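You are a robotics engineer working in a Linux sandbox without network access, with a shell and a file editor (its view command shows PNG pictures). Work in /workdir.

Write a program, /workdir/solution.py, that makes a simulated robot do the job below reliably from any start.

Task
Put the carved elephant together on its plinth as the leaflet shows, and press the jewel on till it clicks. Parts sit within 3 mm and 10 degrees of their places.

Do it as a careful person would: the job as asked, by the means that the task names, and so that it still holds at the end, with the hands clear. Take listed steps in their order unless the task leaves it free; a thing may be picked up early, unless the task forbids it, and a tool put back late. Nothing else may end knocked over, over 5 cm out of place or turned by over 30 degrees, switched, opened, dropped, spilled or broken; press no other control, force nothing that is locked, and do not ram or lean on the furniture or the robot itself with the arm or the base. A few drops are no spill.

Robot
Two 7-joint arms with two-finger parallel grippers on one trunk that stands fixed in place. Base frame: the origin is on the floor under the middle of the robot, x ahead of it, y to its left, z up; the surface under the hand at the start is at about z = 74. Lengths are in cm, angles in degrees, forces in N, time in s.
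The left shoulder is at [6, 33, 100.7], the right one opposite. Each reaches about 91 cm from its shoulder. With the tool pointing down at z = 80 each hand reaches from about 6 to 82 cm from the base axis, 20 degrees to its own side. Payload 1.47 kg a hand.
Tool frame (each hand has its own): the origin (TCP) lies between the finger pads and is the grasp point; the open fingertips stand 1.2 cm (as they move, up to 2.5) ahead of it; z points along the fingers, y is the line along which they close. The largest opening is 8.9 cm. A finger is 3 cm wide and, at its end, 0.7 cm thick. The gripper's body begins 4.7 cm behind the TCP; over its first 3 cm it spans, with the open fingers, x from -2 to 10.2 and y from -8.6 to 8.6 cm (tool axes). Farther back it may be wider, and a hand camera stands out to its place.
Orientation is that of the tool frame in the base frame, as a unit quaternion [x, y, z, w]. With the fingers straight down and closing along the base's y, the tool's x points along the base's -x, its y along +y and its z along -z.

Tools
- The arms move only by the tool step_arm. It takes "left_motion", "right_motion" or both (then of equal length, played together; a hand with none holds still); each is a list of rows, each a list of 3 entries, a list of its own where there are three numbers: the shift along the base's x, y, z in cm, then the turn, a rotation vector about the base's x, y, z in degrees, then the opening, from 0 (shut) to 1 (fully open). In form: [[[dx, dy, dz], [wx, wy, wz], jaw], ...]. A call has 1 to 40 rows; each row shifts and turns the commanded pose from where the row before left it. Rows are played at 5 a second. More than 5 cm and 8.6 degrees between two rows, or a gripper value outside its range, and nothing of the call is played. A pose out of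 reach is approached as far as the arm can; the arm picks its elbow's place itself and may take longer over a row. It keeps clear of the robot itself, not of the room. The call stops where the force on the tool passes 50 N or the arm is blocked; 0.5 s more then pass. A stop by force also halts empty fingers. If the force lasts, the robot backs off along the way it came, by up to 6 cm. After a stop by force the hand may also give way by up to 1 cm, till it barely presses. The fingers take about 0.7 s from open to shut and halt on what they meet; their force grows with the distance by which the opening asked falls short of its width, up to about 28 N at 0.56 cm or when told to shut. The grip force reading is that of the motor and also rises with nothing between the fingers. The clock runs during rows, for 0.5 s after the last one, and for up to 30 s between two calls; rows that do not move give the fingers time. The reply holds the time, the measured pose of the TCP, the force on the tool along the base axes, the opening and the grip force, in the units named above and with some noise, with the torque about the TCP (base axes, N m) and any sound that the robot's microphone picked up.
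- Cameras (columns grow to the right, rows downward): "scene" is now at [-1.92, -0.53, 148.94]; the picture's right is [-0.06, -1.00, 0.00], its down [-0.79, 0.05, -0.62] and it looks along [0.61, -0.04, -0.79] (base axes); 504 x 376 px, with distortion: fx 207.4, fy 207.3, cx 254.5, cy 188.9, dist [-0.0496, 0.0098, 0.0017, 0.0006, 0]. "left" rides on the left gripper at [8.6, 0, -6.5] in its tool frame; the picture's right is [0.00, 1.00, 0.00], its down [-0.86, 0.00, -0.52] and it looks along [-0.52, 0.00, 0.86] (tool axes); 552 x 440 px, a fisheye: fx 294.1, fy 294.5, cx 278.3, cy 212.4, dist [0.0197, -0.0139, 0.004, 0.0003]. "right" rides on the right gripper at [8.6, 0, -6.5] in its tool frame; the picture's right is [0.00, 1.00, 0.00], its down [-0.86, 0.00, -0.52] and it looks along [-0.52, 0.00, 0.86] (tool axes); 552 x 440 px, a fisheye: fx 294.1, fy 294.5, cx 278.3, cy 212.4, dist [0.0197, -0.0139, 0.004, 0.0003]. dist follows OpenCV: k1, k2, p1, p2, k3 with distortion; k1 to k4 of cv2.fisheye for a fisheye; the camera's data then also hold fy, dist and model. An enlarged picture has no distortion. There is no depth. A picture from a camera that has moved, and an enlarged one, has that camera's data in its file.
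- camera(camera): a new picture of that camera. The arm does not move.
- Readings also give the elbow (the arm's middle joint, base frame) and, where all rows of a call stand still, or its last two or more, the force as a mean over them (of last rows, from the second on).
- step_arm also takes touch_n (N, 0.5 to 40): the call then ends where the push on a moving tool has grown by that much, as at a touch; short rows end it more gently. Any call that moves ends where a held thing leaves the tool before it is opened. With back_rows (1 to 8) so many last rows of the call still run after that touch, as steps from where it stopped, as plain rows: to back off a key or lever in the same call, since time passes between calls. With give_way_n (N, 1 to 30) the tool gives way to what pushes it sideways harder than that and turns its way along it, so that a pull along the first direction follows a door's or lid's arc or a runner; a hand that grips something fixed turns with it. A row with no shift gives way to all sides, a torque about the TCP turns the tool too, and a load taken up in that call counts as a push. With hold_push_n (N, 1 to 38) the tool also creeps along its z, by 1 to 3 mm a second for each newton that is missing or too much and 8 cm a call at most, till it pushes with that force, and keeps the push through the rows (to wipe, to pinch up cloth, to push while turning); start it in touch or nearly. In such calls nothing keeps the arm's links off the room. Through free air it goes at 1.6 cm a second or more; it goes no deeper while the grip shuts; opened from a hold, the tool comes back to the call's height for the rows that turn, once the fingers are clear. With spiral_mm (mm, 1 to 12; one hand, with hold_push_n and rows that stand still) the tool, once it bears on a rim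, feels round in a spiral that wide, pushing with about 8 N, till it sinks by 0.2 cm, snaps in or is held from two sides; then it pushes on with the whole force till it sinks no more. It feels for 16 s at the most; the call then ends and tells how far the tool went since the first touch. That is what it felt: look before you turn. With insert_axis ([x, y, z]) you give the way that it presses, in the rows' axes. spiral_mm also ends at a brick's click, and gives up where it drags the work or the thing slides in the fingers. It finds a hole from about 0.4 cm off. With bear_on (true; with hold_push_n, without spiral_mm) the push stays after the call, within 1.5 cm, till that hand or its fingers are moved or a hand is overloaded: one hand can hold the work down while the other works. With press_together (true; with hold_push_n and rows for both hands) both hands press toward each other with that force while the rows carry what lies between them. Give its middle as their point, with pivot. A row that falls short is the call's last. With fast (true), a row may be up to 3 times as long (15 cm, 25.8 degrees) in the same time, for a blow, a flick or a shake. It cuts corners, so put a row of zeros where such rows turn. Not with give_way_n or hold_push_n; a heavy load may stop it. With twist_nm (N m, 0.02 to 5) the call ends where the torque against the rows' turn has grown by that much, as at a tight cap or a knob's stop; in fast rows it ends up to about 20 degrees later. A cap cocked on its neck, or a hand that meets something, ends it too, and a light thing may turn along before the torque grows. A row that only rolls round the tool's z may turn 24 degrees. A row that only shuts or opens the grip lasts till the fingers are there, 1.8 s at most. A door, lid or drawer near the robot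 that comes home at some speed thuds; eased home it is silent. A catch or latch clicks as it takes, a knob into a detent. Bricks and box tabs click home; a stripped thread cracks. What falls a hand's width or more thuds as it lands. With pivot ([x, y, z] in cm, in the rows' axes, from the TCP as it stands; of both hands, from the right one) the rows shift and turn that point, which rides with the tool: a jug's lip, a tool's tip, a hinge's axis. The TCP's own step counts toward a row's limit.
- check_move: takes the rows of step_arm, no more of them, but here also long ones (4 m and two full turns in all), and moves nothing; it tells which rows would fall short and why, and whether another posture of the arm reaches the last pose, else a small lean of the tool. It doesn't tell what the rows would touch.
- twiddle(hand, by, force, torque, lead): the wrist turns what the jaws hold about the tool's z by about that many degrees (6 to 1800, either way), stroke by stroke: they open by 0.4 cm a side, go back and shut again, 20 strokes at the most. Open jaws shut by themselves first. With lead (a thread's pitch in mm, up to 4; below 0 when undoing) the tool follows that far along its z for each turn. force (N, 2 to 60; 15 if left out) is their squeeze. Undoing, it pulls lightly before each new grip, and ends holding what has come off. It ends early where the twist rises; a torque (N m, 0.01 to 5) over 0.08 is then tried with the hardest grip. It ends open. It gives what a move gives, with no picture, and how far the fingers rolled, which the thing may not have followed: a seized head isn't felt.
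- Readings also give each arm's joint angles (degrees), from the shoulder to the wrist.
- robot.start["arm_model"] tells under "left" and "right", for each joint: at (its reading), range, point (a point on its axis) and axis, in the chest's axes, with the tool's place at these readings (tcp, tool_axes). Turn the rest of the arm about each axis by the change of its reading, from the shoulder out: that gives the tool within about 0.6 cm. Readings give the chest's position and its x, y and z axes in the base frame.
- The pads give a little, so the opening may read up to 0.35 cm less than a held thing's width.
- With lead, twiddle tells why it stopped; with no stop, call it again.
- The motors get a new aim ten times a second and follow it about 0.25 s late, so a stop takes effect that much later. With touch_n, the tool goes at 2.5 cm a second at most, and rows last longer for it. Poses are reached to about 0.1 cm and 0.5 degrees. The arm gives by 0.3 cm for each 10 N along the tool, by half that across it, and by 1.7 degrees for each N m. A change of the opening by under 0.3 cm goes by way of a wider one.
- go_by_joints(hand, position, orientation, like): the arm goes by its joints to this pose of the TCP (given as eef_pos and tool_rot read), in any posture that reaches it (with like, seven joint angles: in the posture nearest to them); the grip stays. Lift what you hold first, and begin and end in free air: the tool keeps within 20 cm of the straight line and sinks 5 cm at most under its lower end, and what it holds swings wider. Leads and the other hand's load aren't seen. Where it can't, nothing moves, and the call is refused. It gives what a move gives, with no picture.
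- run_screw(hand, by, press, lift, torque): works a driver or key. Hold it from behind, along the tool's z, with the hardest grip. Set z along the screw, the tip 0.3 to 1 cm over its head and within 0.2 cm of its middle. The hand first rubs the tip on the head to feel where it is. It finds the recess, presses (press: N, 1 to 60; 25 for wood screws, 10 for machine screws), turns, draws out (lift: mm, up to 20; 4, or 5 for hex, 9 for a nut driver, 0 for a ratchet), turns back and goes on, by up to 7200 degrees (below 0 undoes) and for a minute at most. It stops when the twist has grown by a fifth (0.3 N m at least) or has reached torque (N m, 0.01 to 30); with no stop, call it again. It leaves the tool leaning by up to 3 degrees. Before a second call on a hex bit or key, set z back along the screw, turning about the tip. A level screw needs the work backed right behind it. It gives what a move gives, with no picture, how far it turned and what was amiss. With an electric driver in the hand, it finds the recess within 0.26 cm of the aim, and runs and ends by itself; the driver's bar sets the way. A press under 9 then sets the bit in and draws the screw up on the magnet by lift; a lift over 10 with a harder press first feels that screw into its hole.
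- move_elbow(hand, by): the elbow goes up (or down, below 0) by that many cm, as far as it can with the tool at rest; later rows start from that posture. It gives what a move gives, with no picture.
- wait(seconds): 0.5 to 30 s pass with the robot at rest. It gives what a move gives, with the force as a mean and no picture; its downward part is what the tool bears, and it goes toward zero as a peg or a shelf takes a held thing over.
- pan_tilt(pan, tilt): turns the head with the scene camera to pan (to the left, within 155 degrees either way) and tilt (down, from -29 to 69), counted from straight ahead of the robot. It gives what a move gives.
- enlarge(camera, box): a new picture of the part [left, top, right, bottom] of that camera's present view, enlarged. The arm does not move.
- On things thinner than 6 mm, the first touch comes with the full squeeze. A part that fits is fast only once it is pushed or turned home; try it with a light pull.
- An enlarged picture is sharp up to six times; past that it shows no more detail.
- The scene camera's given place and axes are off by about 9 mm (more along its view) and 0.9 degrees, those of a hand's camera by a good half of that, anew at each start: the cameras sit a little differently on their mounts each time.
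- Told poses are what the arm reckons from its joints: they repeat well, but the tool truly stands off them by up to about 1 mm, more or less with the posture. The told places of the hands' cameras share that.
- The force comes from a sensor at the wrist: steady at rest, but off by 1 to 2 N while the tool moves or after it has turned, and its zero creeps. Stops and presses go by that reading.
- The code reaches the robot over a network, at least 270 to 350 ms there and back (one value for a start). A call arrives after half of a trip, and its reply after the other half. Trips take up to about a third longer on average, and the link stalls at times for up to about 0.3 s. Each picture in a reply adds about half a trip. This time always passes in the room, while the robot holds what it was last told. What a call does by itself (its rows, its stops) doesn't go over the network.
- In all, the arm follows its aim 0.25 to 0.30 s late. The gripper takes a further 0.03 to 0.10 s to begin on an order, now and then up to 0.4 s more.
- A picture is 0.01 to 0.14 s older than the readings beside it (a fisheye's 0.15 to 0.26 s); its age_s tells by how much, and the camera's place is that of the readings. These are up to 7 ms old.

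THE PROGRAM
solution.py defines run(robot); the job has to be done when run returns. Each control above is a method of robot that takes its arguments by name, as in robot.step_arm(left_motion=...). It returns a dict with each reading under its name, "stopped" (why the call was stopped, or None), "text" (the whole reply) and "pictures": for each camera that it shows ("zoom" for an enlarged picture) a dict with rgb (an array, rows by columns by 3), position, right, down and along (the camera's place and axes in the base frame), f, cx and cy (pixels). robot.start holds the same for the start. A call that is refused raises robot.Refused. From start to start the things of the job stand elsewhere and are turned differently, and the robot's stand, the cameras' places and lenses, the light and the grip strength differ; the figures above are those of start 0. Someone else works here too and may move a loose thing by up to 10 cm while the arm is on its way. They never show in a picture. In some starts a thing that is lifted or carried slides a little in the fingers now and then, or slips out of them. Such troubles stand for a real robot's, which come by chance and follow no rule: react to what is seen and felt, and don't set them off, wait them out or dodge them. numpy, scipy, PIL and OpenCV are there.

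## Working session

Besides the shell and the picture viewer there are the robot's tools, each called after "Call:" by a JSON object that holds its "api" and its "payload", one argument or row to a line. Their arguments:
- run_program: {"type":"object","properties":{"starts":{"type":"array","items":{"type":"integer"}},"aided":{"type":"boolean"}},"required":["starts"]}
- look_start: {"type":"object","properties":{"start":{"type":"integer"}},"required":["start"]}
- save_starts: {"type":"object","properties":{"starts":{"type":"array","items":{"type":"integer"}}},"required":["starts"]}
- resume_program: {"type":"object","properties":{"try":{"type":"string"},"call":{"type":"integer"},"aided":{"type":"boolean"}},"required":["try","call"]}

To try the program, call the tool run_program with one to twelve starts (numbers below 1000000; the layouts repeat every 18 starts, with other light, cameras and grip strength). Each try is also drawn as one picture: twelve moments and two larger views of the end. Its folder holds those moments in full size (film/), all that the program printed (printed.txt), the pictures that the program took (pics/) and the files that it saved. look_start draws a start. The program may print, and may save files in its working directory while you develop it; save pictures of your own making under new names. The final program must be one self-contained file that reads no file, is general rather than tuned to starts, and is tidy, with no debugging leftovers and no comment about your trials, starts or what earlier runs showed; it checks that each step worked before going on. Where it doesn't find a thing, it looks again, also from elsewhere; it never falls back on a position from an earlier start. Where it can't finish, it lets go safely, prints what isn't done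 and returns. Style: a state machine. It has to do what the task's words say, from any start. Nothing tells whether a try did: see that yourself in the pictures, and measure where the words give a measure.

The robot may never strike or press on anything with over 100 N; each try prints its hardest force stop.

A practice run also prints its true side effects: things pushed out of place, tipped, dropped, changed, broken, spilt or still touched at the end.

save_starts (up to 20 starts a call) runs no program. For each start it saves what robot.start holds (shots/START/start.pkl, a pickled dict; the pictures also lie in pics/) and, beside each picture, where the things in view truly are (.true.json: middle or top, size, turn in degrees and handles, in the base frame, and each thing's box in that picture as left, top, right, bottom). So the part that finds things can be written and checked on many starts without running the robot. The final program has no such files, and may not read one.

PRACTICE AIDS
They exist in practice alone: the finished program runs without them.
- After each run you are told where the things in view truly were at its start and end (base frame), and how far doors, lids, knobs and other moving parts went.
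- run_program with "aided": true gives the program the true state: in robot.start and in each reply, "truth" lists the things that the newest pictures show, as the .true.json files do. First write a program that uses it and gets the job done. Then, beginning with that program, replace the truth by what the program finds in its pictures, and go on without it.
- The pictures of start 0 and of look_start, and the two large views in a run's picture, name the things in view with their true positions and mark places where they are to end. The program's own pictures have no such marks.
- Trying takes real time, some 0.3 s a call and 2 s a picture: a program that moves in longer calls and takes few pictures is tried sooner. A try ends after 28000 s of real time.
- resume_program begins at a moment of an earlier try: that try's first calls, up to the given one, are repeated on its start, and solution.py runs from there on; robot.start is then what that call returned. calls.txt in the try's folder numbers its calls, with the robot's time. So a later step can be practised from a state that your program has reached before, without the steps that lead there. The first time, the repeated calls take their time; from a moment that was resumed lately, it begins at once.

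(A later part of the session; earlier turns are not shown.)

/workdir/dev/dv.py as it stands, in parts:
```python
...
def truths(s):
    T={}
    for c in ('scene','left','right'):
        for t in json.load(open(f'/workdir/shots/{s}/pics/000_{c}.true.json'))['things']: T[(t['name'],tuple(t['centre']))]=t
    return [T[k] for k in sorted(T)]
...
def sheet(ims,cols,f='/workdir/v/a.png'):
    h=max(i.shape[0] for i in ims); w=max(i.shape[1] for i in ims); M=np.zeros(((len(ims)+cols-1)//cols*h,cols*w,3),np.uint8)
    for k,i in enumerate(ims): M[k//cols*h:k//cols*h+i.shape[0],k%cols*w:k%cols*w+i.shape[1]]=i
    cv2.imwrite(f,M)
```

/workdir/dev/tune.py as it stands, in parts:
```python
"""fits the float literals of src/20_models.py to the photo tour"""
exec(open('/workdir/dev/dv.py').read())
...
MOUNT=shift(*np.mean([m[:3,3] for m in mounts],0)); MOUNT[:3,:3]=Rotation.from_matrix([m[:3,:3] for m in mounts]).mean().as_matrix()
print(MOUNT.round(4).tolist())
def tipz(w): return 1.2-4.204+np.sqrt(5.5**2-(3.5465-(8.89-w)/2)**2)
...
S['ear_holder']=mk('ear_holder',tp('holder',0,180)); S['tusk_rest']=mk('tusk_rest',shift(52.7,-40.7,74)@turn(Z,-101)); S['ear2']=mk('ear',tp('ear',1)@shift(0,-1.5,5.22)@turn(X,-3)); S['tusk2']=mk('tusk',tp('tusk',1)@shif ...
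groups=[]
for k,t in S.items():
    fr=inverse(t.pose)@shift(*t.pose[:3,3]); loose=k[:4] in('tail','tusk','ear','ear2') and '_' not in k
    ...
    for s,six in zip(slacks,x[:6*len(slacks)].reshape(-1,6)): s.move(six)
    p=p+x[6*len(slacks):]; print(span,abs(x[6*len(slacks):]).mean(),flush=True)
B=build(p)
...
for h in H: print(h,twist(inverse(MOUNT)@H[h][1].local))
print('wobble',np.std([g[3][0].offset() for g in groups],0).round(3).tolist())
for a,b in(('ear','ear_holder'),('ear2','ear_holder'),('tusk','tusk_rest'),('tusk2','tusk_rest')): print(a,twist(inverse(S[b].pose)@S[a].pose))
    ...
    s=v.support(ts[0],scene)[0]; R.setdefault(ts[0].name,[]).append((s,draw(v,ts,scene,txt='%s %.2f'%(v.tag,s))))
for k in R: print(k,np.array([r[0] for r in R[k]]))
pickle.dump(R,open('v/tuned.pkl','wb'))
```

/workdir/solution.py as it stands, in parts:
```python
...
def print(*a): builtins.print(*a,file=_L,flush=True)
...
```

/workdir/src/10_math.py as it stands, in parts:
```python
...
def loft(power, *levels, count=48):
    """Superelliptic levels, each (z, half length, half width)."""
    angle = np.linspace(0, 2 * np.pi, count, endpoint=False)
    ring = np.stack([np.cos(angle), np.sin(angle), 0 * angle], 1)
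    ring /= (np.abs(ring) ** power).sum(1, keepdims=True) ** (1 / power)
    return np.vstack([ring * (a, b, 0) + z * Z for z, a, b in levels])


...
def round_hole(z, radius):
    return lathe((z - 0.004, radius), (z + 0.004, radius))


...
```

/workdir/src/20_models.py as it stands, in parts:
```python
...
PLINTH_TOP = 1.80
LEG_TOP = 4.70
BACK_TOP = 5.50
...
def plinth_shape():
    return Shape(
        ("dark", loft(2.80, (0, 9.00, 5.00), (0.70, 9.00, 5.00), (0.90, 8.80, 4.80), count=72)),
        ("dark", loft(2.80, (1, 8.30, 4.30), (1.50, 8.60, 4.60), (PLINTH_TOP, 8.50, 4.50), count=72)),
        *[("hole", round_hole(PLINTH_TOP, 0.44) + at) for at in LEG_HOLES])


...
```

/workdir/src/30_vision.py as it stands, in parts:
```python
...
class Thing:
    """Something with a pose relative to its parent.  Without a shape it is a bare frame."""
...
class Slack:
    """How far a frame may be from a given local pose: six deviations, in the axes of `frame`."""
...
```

View /workdir/v/a.png

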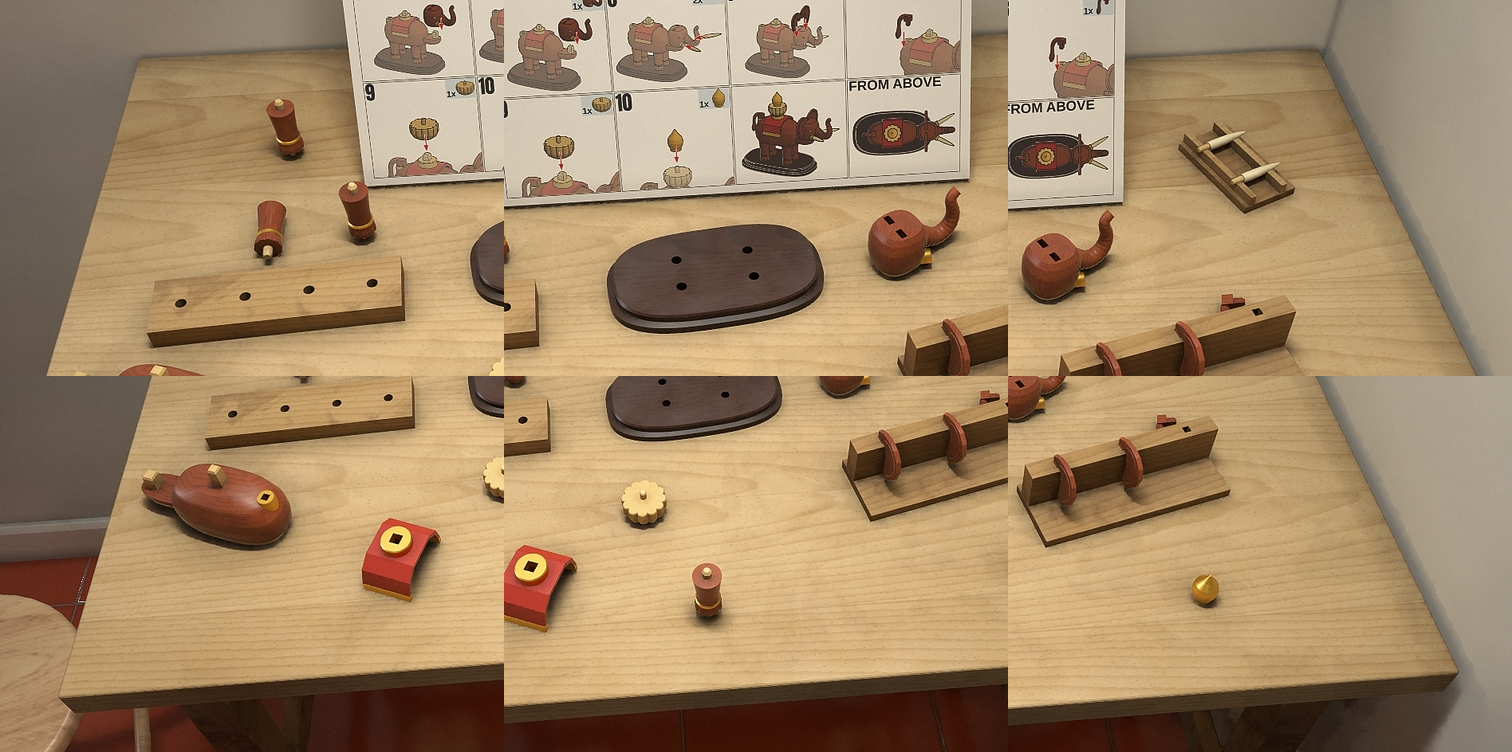

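```bash
cd /workdir && python3 - <<'E'
exec(open('dev/dv.py').read())
R=pickle.load(open('v/tuned.pkl','rb'))
ims=[]
for k,idx in (('plinth',[0,3]),('head',[0,3]),('body',[0,3]),('tail',[0]),('cup',[0])):
    for i in idx: ims.append(R[k][i][1])
sheet(ims,4)
ims=[]
for s in (1,3,4,5,7,9,14):
    S,st,last=pickle.load(open(f'runs/008_start{s}/scene.pkl','rb'))
    ims.append(S[0]['pic']['rgb'][...,::-1])
sheet(ims,4,'v/b.png')
E
```

```text
(no output)
```

View /workdir/v/a.png

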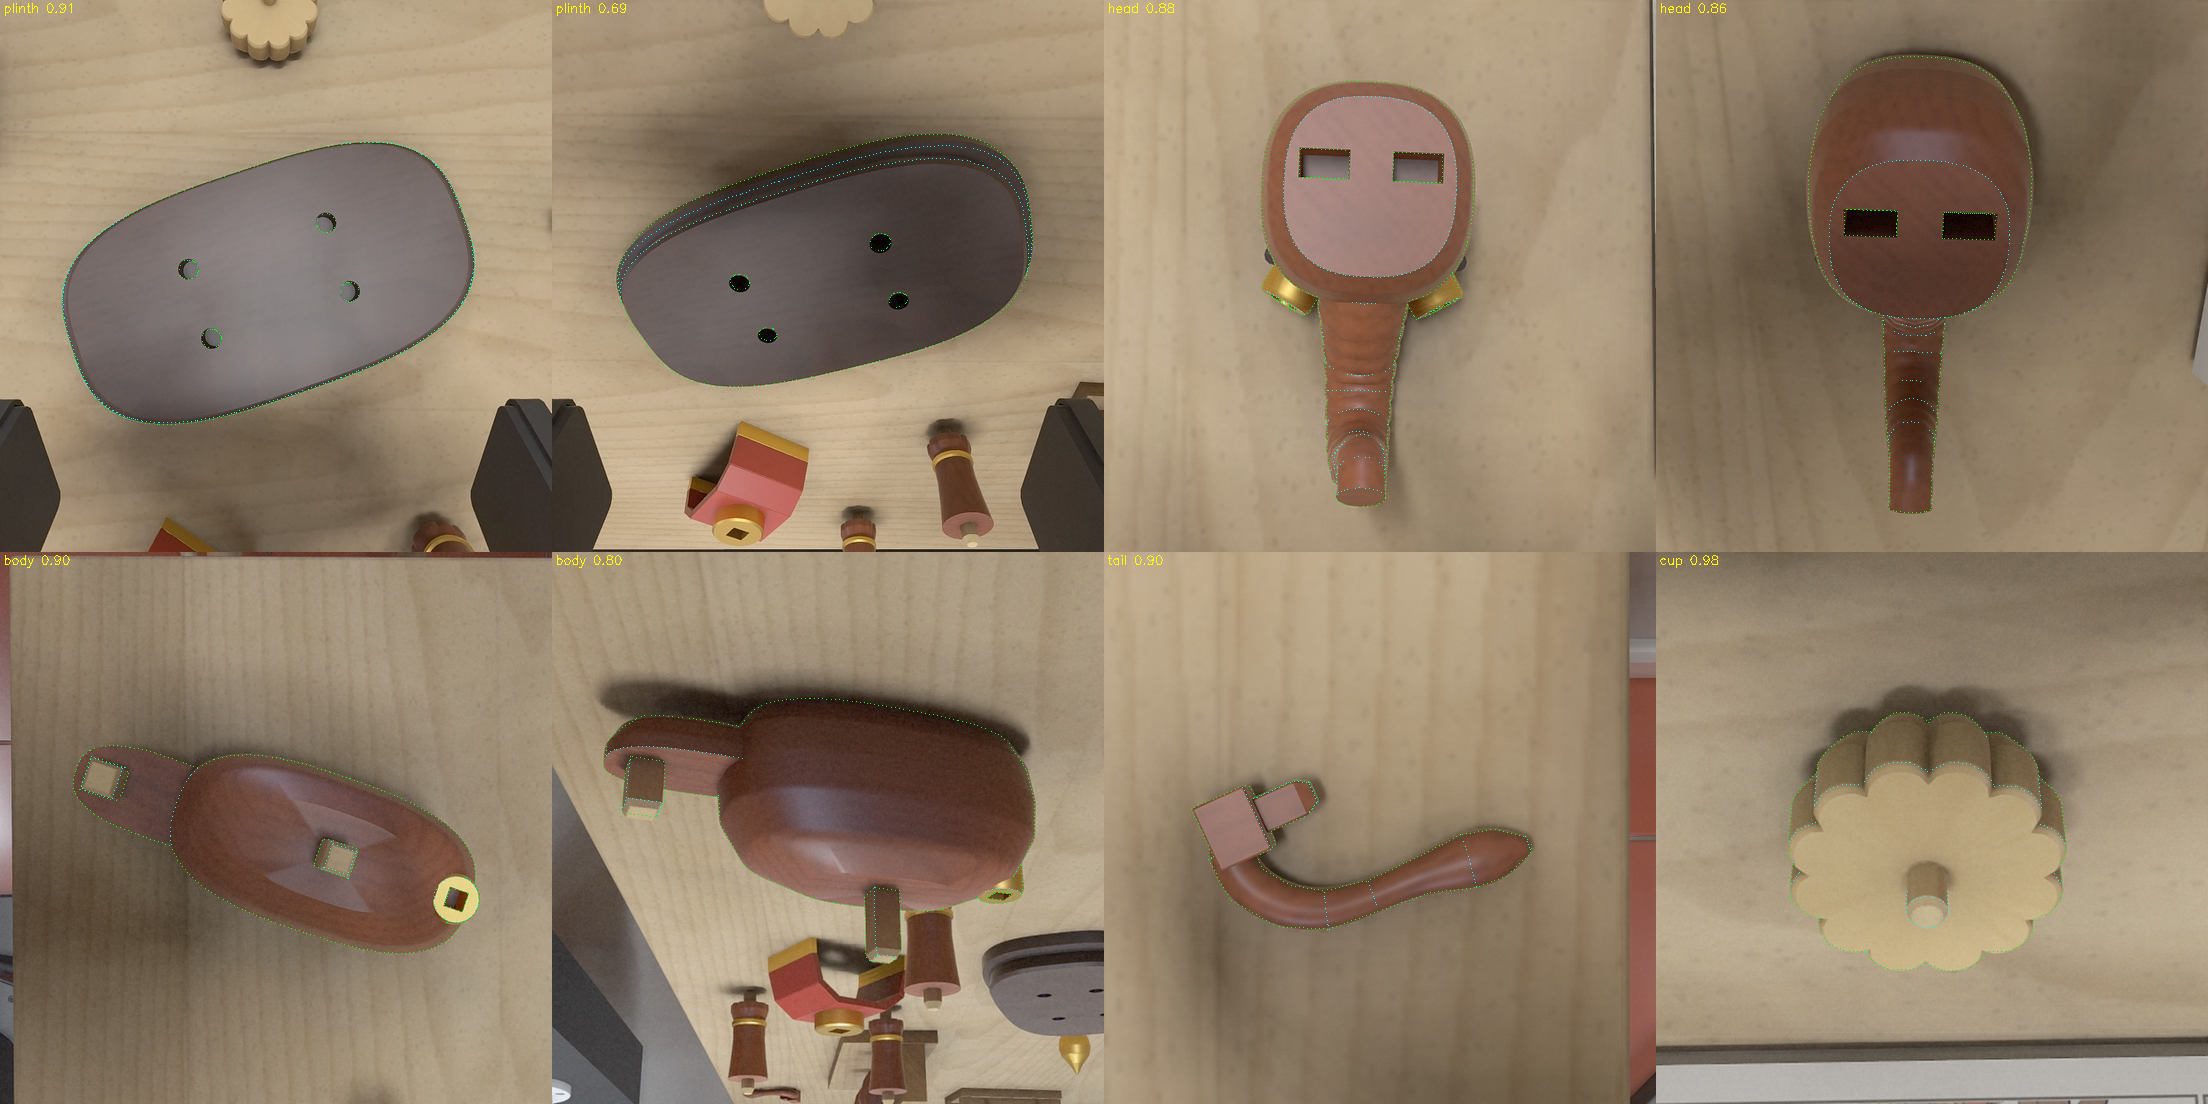

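View /workdir/v/b.png

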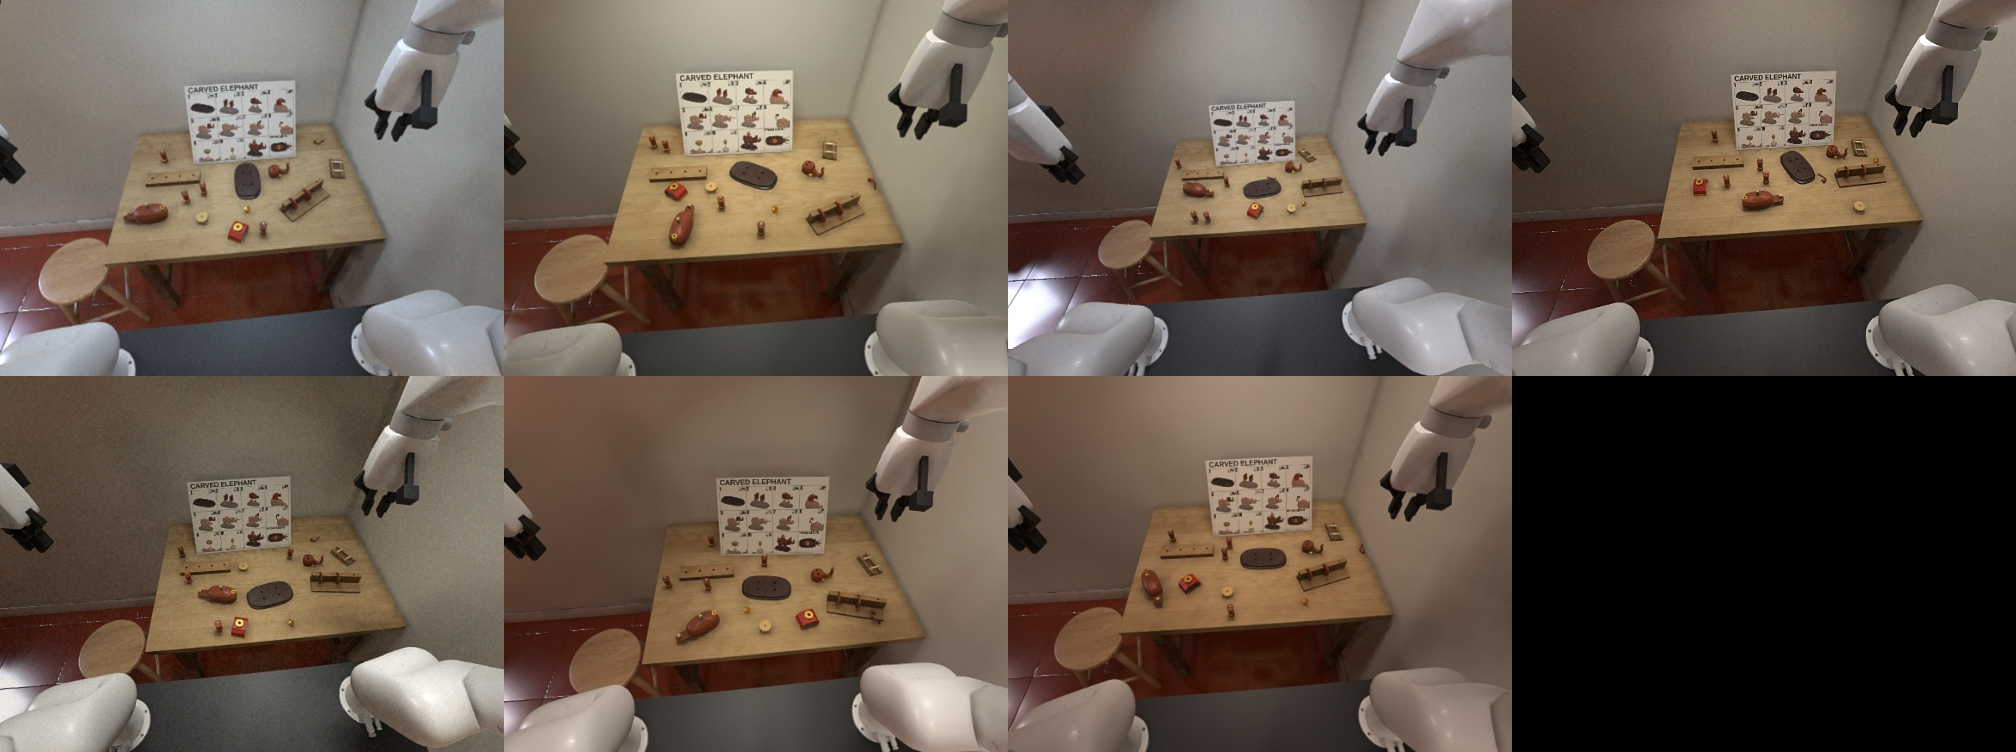

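```bash
cd /workdir && grep -v '^zoom' runs/007_start8/log.txt | cut -c1-250 | sed -n 1,22p; ls runs/004_start0/pics | grep png | tr '\n' ' '; ls runs/007_start8/film
```

```text
goj 6.7s [ 44.    10.99 107.  ] [ 71.7 -34.1 -55.4 135.7  37.   50.9  86.2] 5.5 [43.95, 10.97, 107.02] F [-2.0, 1.0, 0.2] w 8.89 0.1 q [72.1, -34.6, -55.6, 135.8, 36.7, 50.8, 86.4] None []
goj 3.5s [ 50.3  -39.76  88.97] [  5.5   7.3  -1.3 123.6 -32.9  62.  -55.7] 8.9 [50.3, -39.74, 88.93] F [3.3, 1.3, 6.2] w 8.89 0.0 q [6.1, 7.3, -2.0, 123.7, -32.9, 61.8, -55.7] None []
move 1.6s 10.1 [50.3, -39.76, 82.05] F [3.5, 1.6, 6.2] w 2.69 0.1 q [5.8, 15.0, -2.7, 126.1, -36.4, 53.0, -49.9] None []
move 3.4s 12.7 [50.31, -39.78, 77.89] F [0.1, -0.1, 0.2] w 2.69 0.1 q [5.8, 20.5, -3.4, 126.3, -38.9, 48.0, -46.2] None []
move 2.3s 13.8 [50.29, -39.77, 78.0] F [0.0, -0.2, -0.4] w 2.69 0.1 q [5.8, 20.4, -3.4, 126.3, -38.9, 48.1, -46.3] None []
move 2.1s 15.6 [50.3, -39.77, 77.99] F [0.1, 0.0, -0.1] w 1.36 0.0 q [5.8, 20.6, -3.3, 125.9, -38.5, 48.6, -46.8] None []
move 2.0s 17.1 [50.3, -39.77, 77.99] F [0.0, 0.0, -0.1] w 0.84 22.2 q [5.8, 20.6, -3.3, 125.9, -38.5, 48.6, -46.8] None []
move 4.6s 19.7 [50.28, -39.79, 81.0] F [0.0, -0.1, -0.2] w 0.84 21.9 q [5.7, 16.3, -2.8, 126.3, -37.0, 51.7, -49.1] None []
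move 4.0s 21.8 [50.31, -39.76, 92.0] F [0.0, -0.1, -0.5] w 0.84 21.8 q [6.1, 4.7, -1.5, 121.7, -32.0, 66.1, -57.5] None []
goj 3.7s [ 44.   -6.  105.5] [ 35.2  -2.6   0.2 105.4   0.   77.2 -54.6] 23.6 [43.96, -5.87, 105.56] F [-0.3, 0.2, -1.2] w 0.84 21.6 q [20.6, -2.7, 14.7, 105.3, 0.5, 77.2, -54.8] None []
goj 6.0s [ 44.   -6.  105.5] [ 35.2  -2.6   0.2 105.3   0.   77.2  33.4] 28.9 [44.0, -5.98, 105.47] F [0.9, 0.2, 1.1] w 0.84 21.6 q [18.6, -2.7, 16.4, 105.4, 0.8, 77.3, 32.7] None []
goj 9.3s [ 44.    -8.05 104.43] [  15.9  -14.7   -4.1  133.6   61.3   64.4 -108.6] 34.8 [44.04, -8.1, 104.41] F [-0.9, -0.5, -2.7] w 0.84 22.1 q [16.8, -14.7, -4.9, 133.7, 61.3, 64.1, -108.8] None []
goj 6.0s [ 44.  -6. 103.] [ 35.2  -2.4   0.2 109.2   0.   73.2 -54.6] 39.2 [43.98, -5.96, 103.02] F [-0.3, -0.4, -1.7] w 0.84 22.0 q [33.1, -2.6, 2.2, 109.5, 0.3, 72.9, -54.7] None []
goj 3.4s [ 50.3  -39.76  91.97] [  5.3   4.7  -0.7 121.7 -31.7  66.  -58.1] 40.9 [50.22, -39.87, 91.9] F [-0.2, 0.0, -0.2] w 0.84 22.2 q [6.4, 4.8, -2.0, 121.8, -31.7, 66.0, -58.1] None []
move 2.2s 42.4 [50.4, -39.65, 80.05] F [-0.2, -0.2, -0.3] w 0.84 21.9 q [6.0, 17.9, -3.0, 125.9, -37.5, 50.9, -48.1] None []
move 2.5s 43.5 [50.28, -39.73, 79.44] F [0.1, 0.0, -0.3] w 0.84 22.5 q [6.0, 18.2, -3.3, 126.6, -38.2, 49.5, -47.2] None []
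move 4.3s 46.0 [50.32, -39.72, 78.03] F [-0.2, -0.1, 0.0] w 0.84 21.8 q [5.7, 20.4, -3.3, 126.2, -38.3, 48.1, -46.9] None []
move 2.3s 47.3 [50.31, -39.72, 78.03] F [-0.1, -0.1, -0.1] w 2.73 0.0 q [5.7, 20.3, -3.3, 126.2, -38.3, 48.1, -46.9] None []
move 2.4s 48.8 [50.23, -39.78, 89.93] F [-0.3, -0.2, -0.5] w 2.73 0.1 q [5.8, 6.1, -1.7, 123.5, -32.6, 62.9, -56.7] None []
goj 1.8s [ 62.06 -19.7   89.3 ] [ 13.3  24.1   0.1  97.4  -0.   58.5 -74.6] 50.5 [62.05, -19.6, 89.26] F [-0.1, -0.3, -0.8] w 2.73 0.1 q [12.5, 24.3, 1.1, 97.1, -0.5, 58.8, -74.4] None []
move 1.1s 51.8 [62.11, -19.81, 82.38] F [0.3, -0.3, -0.6] w 5.98 0.0 q [12.0, 29.5, 1.3, 101.4, -0.8, 48.9, -74.3] None []
move 3.6s 54.4 [62.04, -19.71, 78.22] F [0.0, -0.1, 0.0] w 5.98 0.1 q [12.1, 33.7, 1.4, 102.4, -1.0, 43.8, -73.6] None []
000_left.png 000_right.png 000_scene.png 005_zoom.png 008_zoom.png 010_zoom.png 012_zoom.png 015_zoom.png 016_left.png 017_right.png 021_zoom.png 023_zoom.png 024_left.png 025_right.png 029_zoom.png 031_zoom.png 033_zoom.png 034_left.png 036_right.png 037_scene.png 00_0s.png
01_20s.png
02_42s.png
03_59s.png
04_83s.png
05_101s.png
06_128s.png
07_151s.png
08_192s.png
09_227s.png
10_284s.png
11_330s.png
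```

```bash
cd /workdir && python3 - <<'E'
exec(open('dev/dv.py').read())
L=pickle.load(open('runs/004_start0/log.pkl','rb'))
for l in L: print(l['tag'],l['hand'],l['pic']['rgb'].shape,l['pose'][0],l['width'],l['q'],list(l))
E
cat dev/e3.py; tail -25 runs/004_start0/solution.py
```

```text
grip left (552, 552, 3) [ 42.01  11.98 107.  ] 8.88 [20.8, -21.5, -15.4, 136.8, 58.2, 69.4, 71.4] ['tag', 'hand', 'pic', 'pose', 'width', 'truth', 'q']
grip left (552, 552, 3) [ 42.01  11.98 107.  ] 8.88 [20.8, -21.5, -15.4, 136.8, 58.2, 69.4, 71.4] ['tag', 'hand', 'pic', 'pose', 'width', 'truth', 'q']
grip left (552, 552, 3) [ 42.01  11.98 107.  ] 8.88 [20.8, -21.5, -15.4, 136.8, 58.2, 69.4, 71.4] ['tag', 'hand', 'pic', 'pose', 'width', 'truth', 'q']
grip left (552, 552, 3) [ 42.01  11.98 107.  ] 8.88 [20.8, -21.5, -15.4, 136.8, 58.2, 69.4, 71.4] ['tag', 'hand', 'pic', 'pose', 'width', 'truth', 'q']
grip left (552, 552, 3) [ 42.01  11.98 107.  ] 8.88 [20.8, -21.5, -15.4, 136.8, 58.2, 69.4, 71.4] ['tag', 'hand', 'pic', 'pose', 'width', 'truth', 'q']
 left (440, 552, 3) [ 42.01  11.98 107.  ] 8.88 [20.8, -21.5, -15.4, 136.8, 58.2, 69.4, 71.4] ['tag', 'hand', 'pic', 'pose', 'width', 'truth', 'q']
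 right (440, 552, 3) [41.96 -8.02 99.95] 0.0 [35.8, -7.2, -0.9, 119.4, -0.3, 67.7, -55.0] ['tag', 'hand', 'pic', 'pose', 'width', 'truth', 'q']
grip left (552, 552, 3) [ 42.01  11.98 107.  ] 8.88 [20.8, -21.5, -15.4, 136.8, 58.2, 69.4, 71.4] ['tag', 'hand', 'pic', 'pose', 'width', 'truth', 'q']
grip left (552, 552, 3) [ 42.01  11.98 107.  ] 8.88 [20.8, -21.5, -15.4, 136.8, 58.2, 69.4, 71.4] ['tag', 'hand', 'pic', 'pose', 'width', 'truth', 'q']
 left (440, 552, 3) [ 42.01  11.98 107.  ] 8.88 [20.8, -21.5, -15.4, 136.8, 58.2, 69.4, 71.4] ['tag', 'hand', 'pic', 'pose', 'width', 'truth', 'q']
 right (440, 552, 3) [42.01 -8.02 99.97] 8.88 [29.9, -7.0, 4.6, 119.2, 0.6, 68.0, 33.2] ['tag', 'hand', 'pic', 'pose', 'width', 'truth', 'q']
grip left (552, 552, 3) [ 42.01  11.98 107.  ] 8.88 [20.8, -21.5, -15.4, 136.8, 58.2, 69.4, 71.4] ['tag', 'hand', 'pic', 'pose', 'width', 'truth', 'q']
grip left (552, 552, 3) [ 42.01  11.98 107.  ] 8.88 [20.8, -21.5, -15.4, 136.8, 58.2, 69.4, 71.4] ['tag', 'hand', 'pic', 'pose', 'width', 'truth', 'q']
grip left (552, 552, 3) [ 42.01  11.98 107.  ] 8.88 [20.8, -21.5, -15.4, 136.8, 58.2, 69.4, 71.4] ['tag', 'hand', 'pic', 'pose', 'width', 'truth', 'q']
 left (440, 552, 3) [ 42.01  11.98 107.  ] 8.88 [20.8, -21.5, -15.4, 136.8, 58.2, 69.4, 71.4] ['tag', 'hand', 'pic', 'pose', 'width', 'truth', 'q']
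 right (440, 552, 3) [42.02 -7.99 99.98] 0.0 [30.7, -7.1, 3.9, 119.2, 0.6, 67.8, 124.2] ['tag', 'hand', 'pic', 'pose', 'width', 'truth', 'q']
def run(robot):
    x=X(robot); T=truths(8)
    def at(n,i=0): return np.array([t['centre'] for t in T if t['name'].endswith(n)][i])
    V=[(0,88,22),(0,50,24),(-90,55,22),(-90,24,32),(-140,30,30),(180,55,22),(90,55,22),(90,24,32),(30,26,30)]
    goj(x,'left',[30,45,105],rz(-90)@DOWN)
    tour(x,'right','head',at('head'),3.6,76,V)
    tour(x,'right','tusk',at('tusk'),3.8,76,V)
    tour(x,'right','tail',at('tail'),4.5,76,V)
    tour(x,'right','ear',at('ear',0),4,76,V)
    tour(x,'right','leg',at('leg',1),4.2,76,V)
    tour(x,'right','jewel',at('jewel'),5,76,V)
    tour(x,'right','plinth',at('plinth'),1.9,76,V)
    goj(x,'right',[40,-20,108],rz(-90)@DOWN);goj(x,'right',[30,-42,108],rz(-90)@DOWN)
    tour(x,'left','body',at('body'),2.3,76,[(a,e,d+3) for a,e,d in V]+[(70,22,34),(-110,22,34),(160,22,34)])
    tour(x,'left','saddle',at('saddle'),4,76,V+[(-124,22,34),(-34,22,34)])
    tour(x,'left','cup',at('cup'),5,76,V)
    tour(x,'left','plinth',at('plinth'),1.9,76,V)
    x.save()
            q+=d; q[:,6]=(q[:,6]+np.pi)%(2*np.pi)-np.pi
            q[:,:6]=np.clip(q[:,:6],s.lo[:6]+.05,s.hi[:6]-.05)
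        return q,(np.linalg.norm(e,axis=1)<0.003)&(np.abs(q[:,6])<s.hi[6]-.02)&(q[:,3]>0.4)
def goj(x,h,p,R,tag=''):
    k=Kin(x.r.start,h) if 'arm_model' in x.r.start else None
    q0=np.radians([x.last[h+'_joint angles']]); q0=np.vstack([q0,np.radians([[20,0,0,100,0,80,0]])])
    q,ok=k.ik(np.array(p,float),R,q0)
    if not ok.any(): print('no ik',tag); return False
    q=q[np.argmax(ok)]
    t=time.time()
    try: r=x.r.go_by_joints(hand=h,position=list(map(float,p)),orientation=Rot.from_matrix(R).as_quat().tolist(),like=np.degrees(q).tolist())
    except x.r.Refused as e: print('refused',e); return False
    x.note(r,h,'goj %.1fs %s %s'%(time.time()-t,np.round(p,2),np.degrees(q).round(1))); return True
def run(robot):
    x=X(robot)
    G=np.array([42,-8,100.])
    goj(x,'left',*x.view('left',G+[0,0,3],30,-90,0))
    for yaw,jaws in((-90,(1,0.66,0.33,0.1,0)),(-179,(0,1)),(90,(1,0.33,0))):
        goj(x,'right',G,rz(yaw)@DOWN)
        for j in jaws:
            x.move('right',jaw=j)
            x.zoom('left',G+[0,0,3],2.8,'grip')
        x.cam('left'); x.cam('right')
    x.cam('scene')
    x.save()
```

```bash
cd /workdir && python3 - <<'E'
exec(open('dev/dv.py').read())
L=pickle.load(open('runs/004_start0/log.pkl','rb'))
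g=lambda i:(255*(L[i]['pic']['rgb'][::-1,::-1,::-1]/255)**.6).astype(np.uint8)
sheet([g(i) for i in (0,2,7,5,9,14)],3)
E
```

```text
(no output)
```

View /workdir/v/a.png

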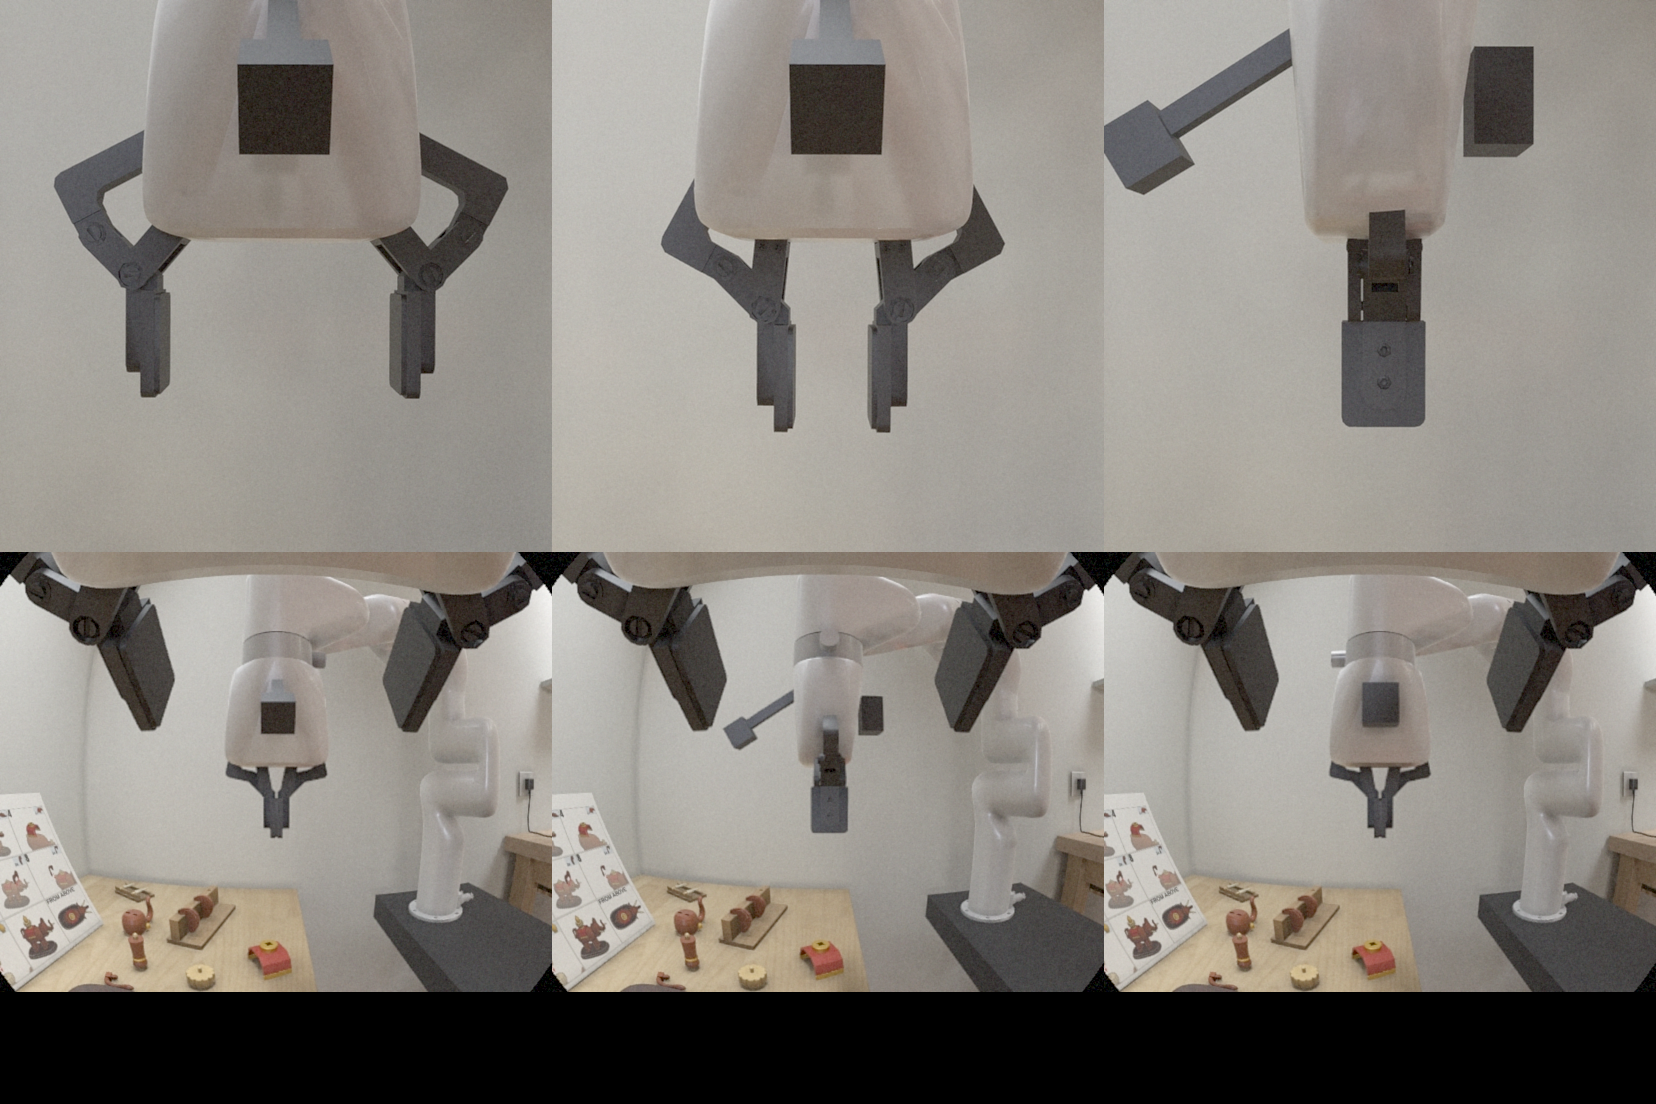

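```bash
cd /workdir && python3 - <<'E'
exec(open('dev/dv.py').read())
L=pickle.load(open('runs/005_start8/log.pkl','rb'))
ims=[]
for l in L:
    if l['tag']=='plinth':
        el=np.degrees(np.arcsin(-l['pic']['along'][2])); print(l['hand'],round(el))
        if el<35:
            im=(255*(l['pic']['rgb'][...,::-1]/255)**.5).astype(np.uint8)
            im=im[::-1,::-1] if l['pic']['down'][2]>0 else im
            ims.append(cv2.resize(im[150:400],None,fx=1.6,fy=1.6,interpolation=cv2.INTER_CUBIC))
sheet(ims[:4],2)
E
```

```text
right 88
right 55
right 55
right 55
right 24
left 88
left 50
left 55
left 24
left 55
left 55
left 26
```

View /workdir/v/a.png

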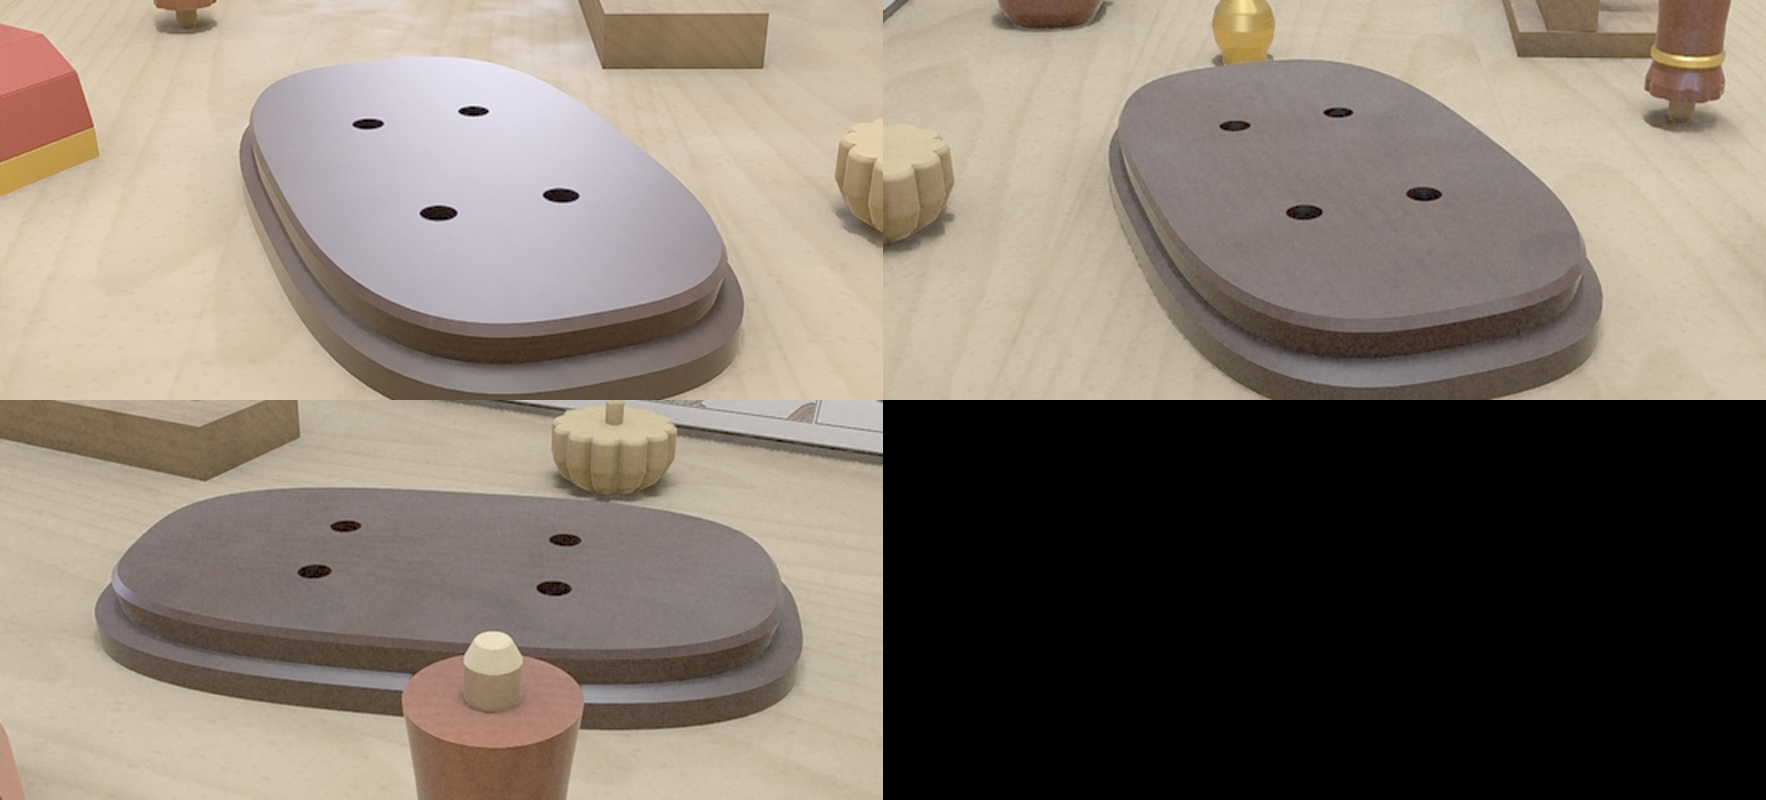

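```bash
cd /workdir && python3 - <<'E'
exec(open('dev/dv.py').read())
seen={}
for s in (8,10,11,4,9):
    for t in truths(s):
        k=(t['name'],t.get('tilt'))
        if k not in seen: seen[k]=1; print(s,{a:b for a,b in t.items() if a!='box'})
print(json.load(open('shots/8/pics/000_scene.true.json')).keys())
E
cat runs/007_start8/printed.txt | head -30
```

```text
8 {'name': 'ear holder', 'centre': [39.9, -22.8, 76.6], 'size': [19.0, 7.0, 5.2], 'yaw': -94.0, 'tilt': 0, 'foot_top_z': [74.0, 79.2]}
8 {'name': 'elephant body', 'centre': [36.2, 30.8, 77.9], 'size': [15.0, 5.8, 7.9], 'yaw': 160.0, 'tilt': 0, 'foot_top_z': [74.0, 81.9]}
8 {'name': 'elephant ear', 'centre': [39.9, -22.8, 78.1], 'size': [0.5, 4.4, 5.2], 'yaw': 86.0, 'tilt': 3, 'foot_top_z': [75.3, 80.8]}
8 {'name': 'elephant head', 'centre': [62.0, -21.5, 77.0], 'size': [8.5, 4.5, 6.0], 'yaw': -92.0, 'tilt': 0, 'foot_top_z': [74.0, 80.0]}
8 {'name': 'elephant leg', 'centre': [31.0, -2.2, 77.2], 'size': [2.5, 2.5, 6.5], 'yaw': -161.0, 'tilt': 0, 'foot_top_z': [74.0, 80.5]}
8 {'name': 'elephant tail', 'centre': [30.4, -37.2, 74.5], 'size': [3.1, 1.1, 4.9], 'yaw': -66.0, 'tilt': 90, 'foot_top_z': [73.8, 75.2]}
8 {'name': 'flame jewel', 'centre': [53.9, -13.4, 75.7], 'size': [2.3, 2.3, 3.3], 'yaw': -25.0, 'tilt': 0, 'foot_top_z': [74.0, 77.3]}
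8 {'name': 'lotus cup', 'centre': [62.8, 0.4, 75.5], 'size': [4.2, 4.2, 3.0], 'yaw': -166.0, 'tilt': 0, 'foot_top_z': [74.0, 77.0]}
8 {'name': 'oval plinth', 'centre': [51.1, 0.3, 74.9], 'size': [18.0, 10.0, 1.8], 'yaw': -71.0, 'tilt': 0, 'foot_top_z': [74.0, 75.8]}
8 {'name': 'saddle', 'centre': [36.7, 4.8, 76.2], 'size': [4.6, 6.8, 4.3], 'yaw': -124.0, 'tilt': 0, 'foot_top_z': [74.0, 78.3]}
8 {'name': 'wooden tusk', 'centre': [50.2, -40.3, 75.7], 'size': [0.9, 0.9, 5.3], 'yaw': -101.0, 'tilt': 89, 'foot_top_z': [75.3, 76.2]}
10 {'name': 'elephant ear', 'centre': [55.6, -18.6, 78.1], 'size': [0.5, 4.4, 5.2], 'yaw': 104.0, 'tilt': 4, 'foot_top_z': [75.3, 80.8]}
10 {'name': 'elephant leg', 'centre': [72.9, 25.3, 75.2], 'size': [2.5, 2.5, 6.5], 'yaw': -89.0, 'tilt': 90, 'foot_top_z': [73.4, 76.9]}
10 {'name': 'elephant tail', 'centre': [63.9, -32.3, 75.1], 'size': [3.1, 1.1, 4.9], 'yaw': -12.0, 'tilt': 105, 'foot_top_z': [74.0, 76.3]}
10 {'name': 'leg holder', 'centre': [64.7, 23.7, 75.0], 'size': [20.4, 5.6, 2.0], 'yaw': -87.0, 'tilt': 0, 'foot_top_z': [74.0, 76.0]}
4 {'name': 'elephant tail', 'centre': [68.9, -11.0, 75.1], 'size': [3.1, 1.1, 4.9], 'yaw': 179.0, 'tilt': 100, 'foot_top_z': [73.2, 77.1]}
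9 {'name': 'elephant tail', 'centre': [34.0, -43.9, 75.2], 'size': [3.1, 1.1, 4.9], 'yaw': -44.0, 'tilt': 77, 'foot_top_z': [74.2, 76.3]}
dict_keys(['time_s', 'things'])
```

```bash
cd /workdir && python3 - <<'E'
s=open('src/20_models.py').read()
a=s.index('        ("dark", loft(2.80, (0, 9.00'); b=s.index('        *[("hole", round_hole(PLINTH_TOP')
s=s[:a]+'''        ("dark", loft(3.00, (0, 9.00, 5.00), (0.70, 9.00, 5.00), count=72)),
        ("dark", loft(3.00, (0.70, 8.40, 4.40), (1.55, 8.70, 4.70), (PLINTH_TOP, 8.50, 4.50), count=72)),
'''+s[b:]
s=s.replace('LEG_TOP = 4.70','LEG_TOP = 4.60')
open('src/20_models.py','w').write(s)
t=open('dev/tune.py').read()
t=t.replace("groups=[]\n","groups=[]; floor=Thing('floor'); slacks.append(Slack(floor,(.001,.001,.3,.001,.001,.001)))\nfor t in S.values(): t.parent=floor\n")
t=t.replace("z['f'],","z['f']*float(sys.argv[2]),")
t=t.replace("print('wobble'","print('floor',floor.local[2,3])\nprint('wobble'")
t=t.replace("for k in R: print(k,np.array([r[0] for r in R[k]]))","print({k:round(float(np.mean([r[0] for r in R[k]])),3) for k in R})\nprint({k:np.ptp(B[k].points,axis=0).round(2).tolist() for k in B})")
t=t.replace("print(span,abs(x[6*len(slacks):]).mean(),flush=True)","").replace("print(MOUNT.round(4).tolist())","")
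open('dev/tune.py','w').write(t)
E
export OMP_NUM_THREADS=1 OPENBLAS_NUM_THREADS=1; python3 dev/tune.py "[.4,.3,.25,.2,.15,.1,.08,.06]" 1.0
```

```text
left [ 0.08 -0.14  0.61  0.2   0.11  0.65]
right [ 0.11 -0.03  1.23  0.18  0.57 -0.08]
floor -0.028093726413139963
wobble [0.037, 0.024, 0.057, 0.02, 0.033, 0.016]
ear [ 0.   -1.61  5.12 -0.84  0.19 -0.13]
ear2 [ 6.56 -1.6   5.13 -1.14 -0.44  0.41]
tusk [-1.48 -2.46  1.75 -0.22 88.75 -0.25]
tusk2 [-1.48  2.47  1.74  0.32 88.92  0.32]
tail [  0.99   1.34   0.6  -90.    -3.55  -3.67]
{'head': 0.873, 'tusk': 0.936, 'tail': 0.909, 'ear': 0.857, 'leg': 0.827, 'jewel': 0.932, 'plinth': 0.859, 'body': 0.781, 'saddle': 0.917, 'cup': 0.849}
{'body': [14.88, 5.69, 7.82], 'cup': [4.17, 4.17, 2.9], 'ear': [0.46, 4.25, 4.91], 'ear_holder': [18.87, 7.02, 5.12], 'finger': [3.19, 1.37, 3.82], 'head': [8.4, 4.45, 5.88], 'jewel': [2.25, 2.25, 3.27], 'leg': [2.46, 2.46, 6.41], 'plinth': [17.74, 9.86, 1.84], 'saddle': [4.53, 6.73, 4.25], 'tail': [3.05, 1.05, 4.83], 'tusk': [0.85, 0.85, 5.23], 'tusk_rest': [5.53, 9.92, 1.82]}
```

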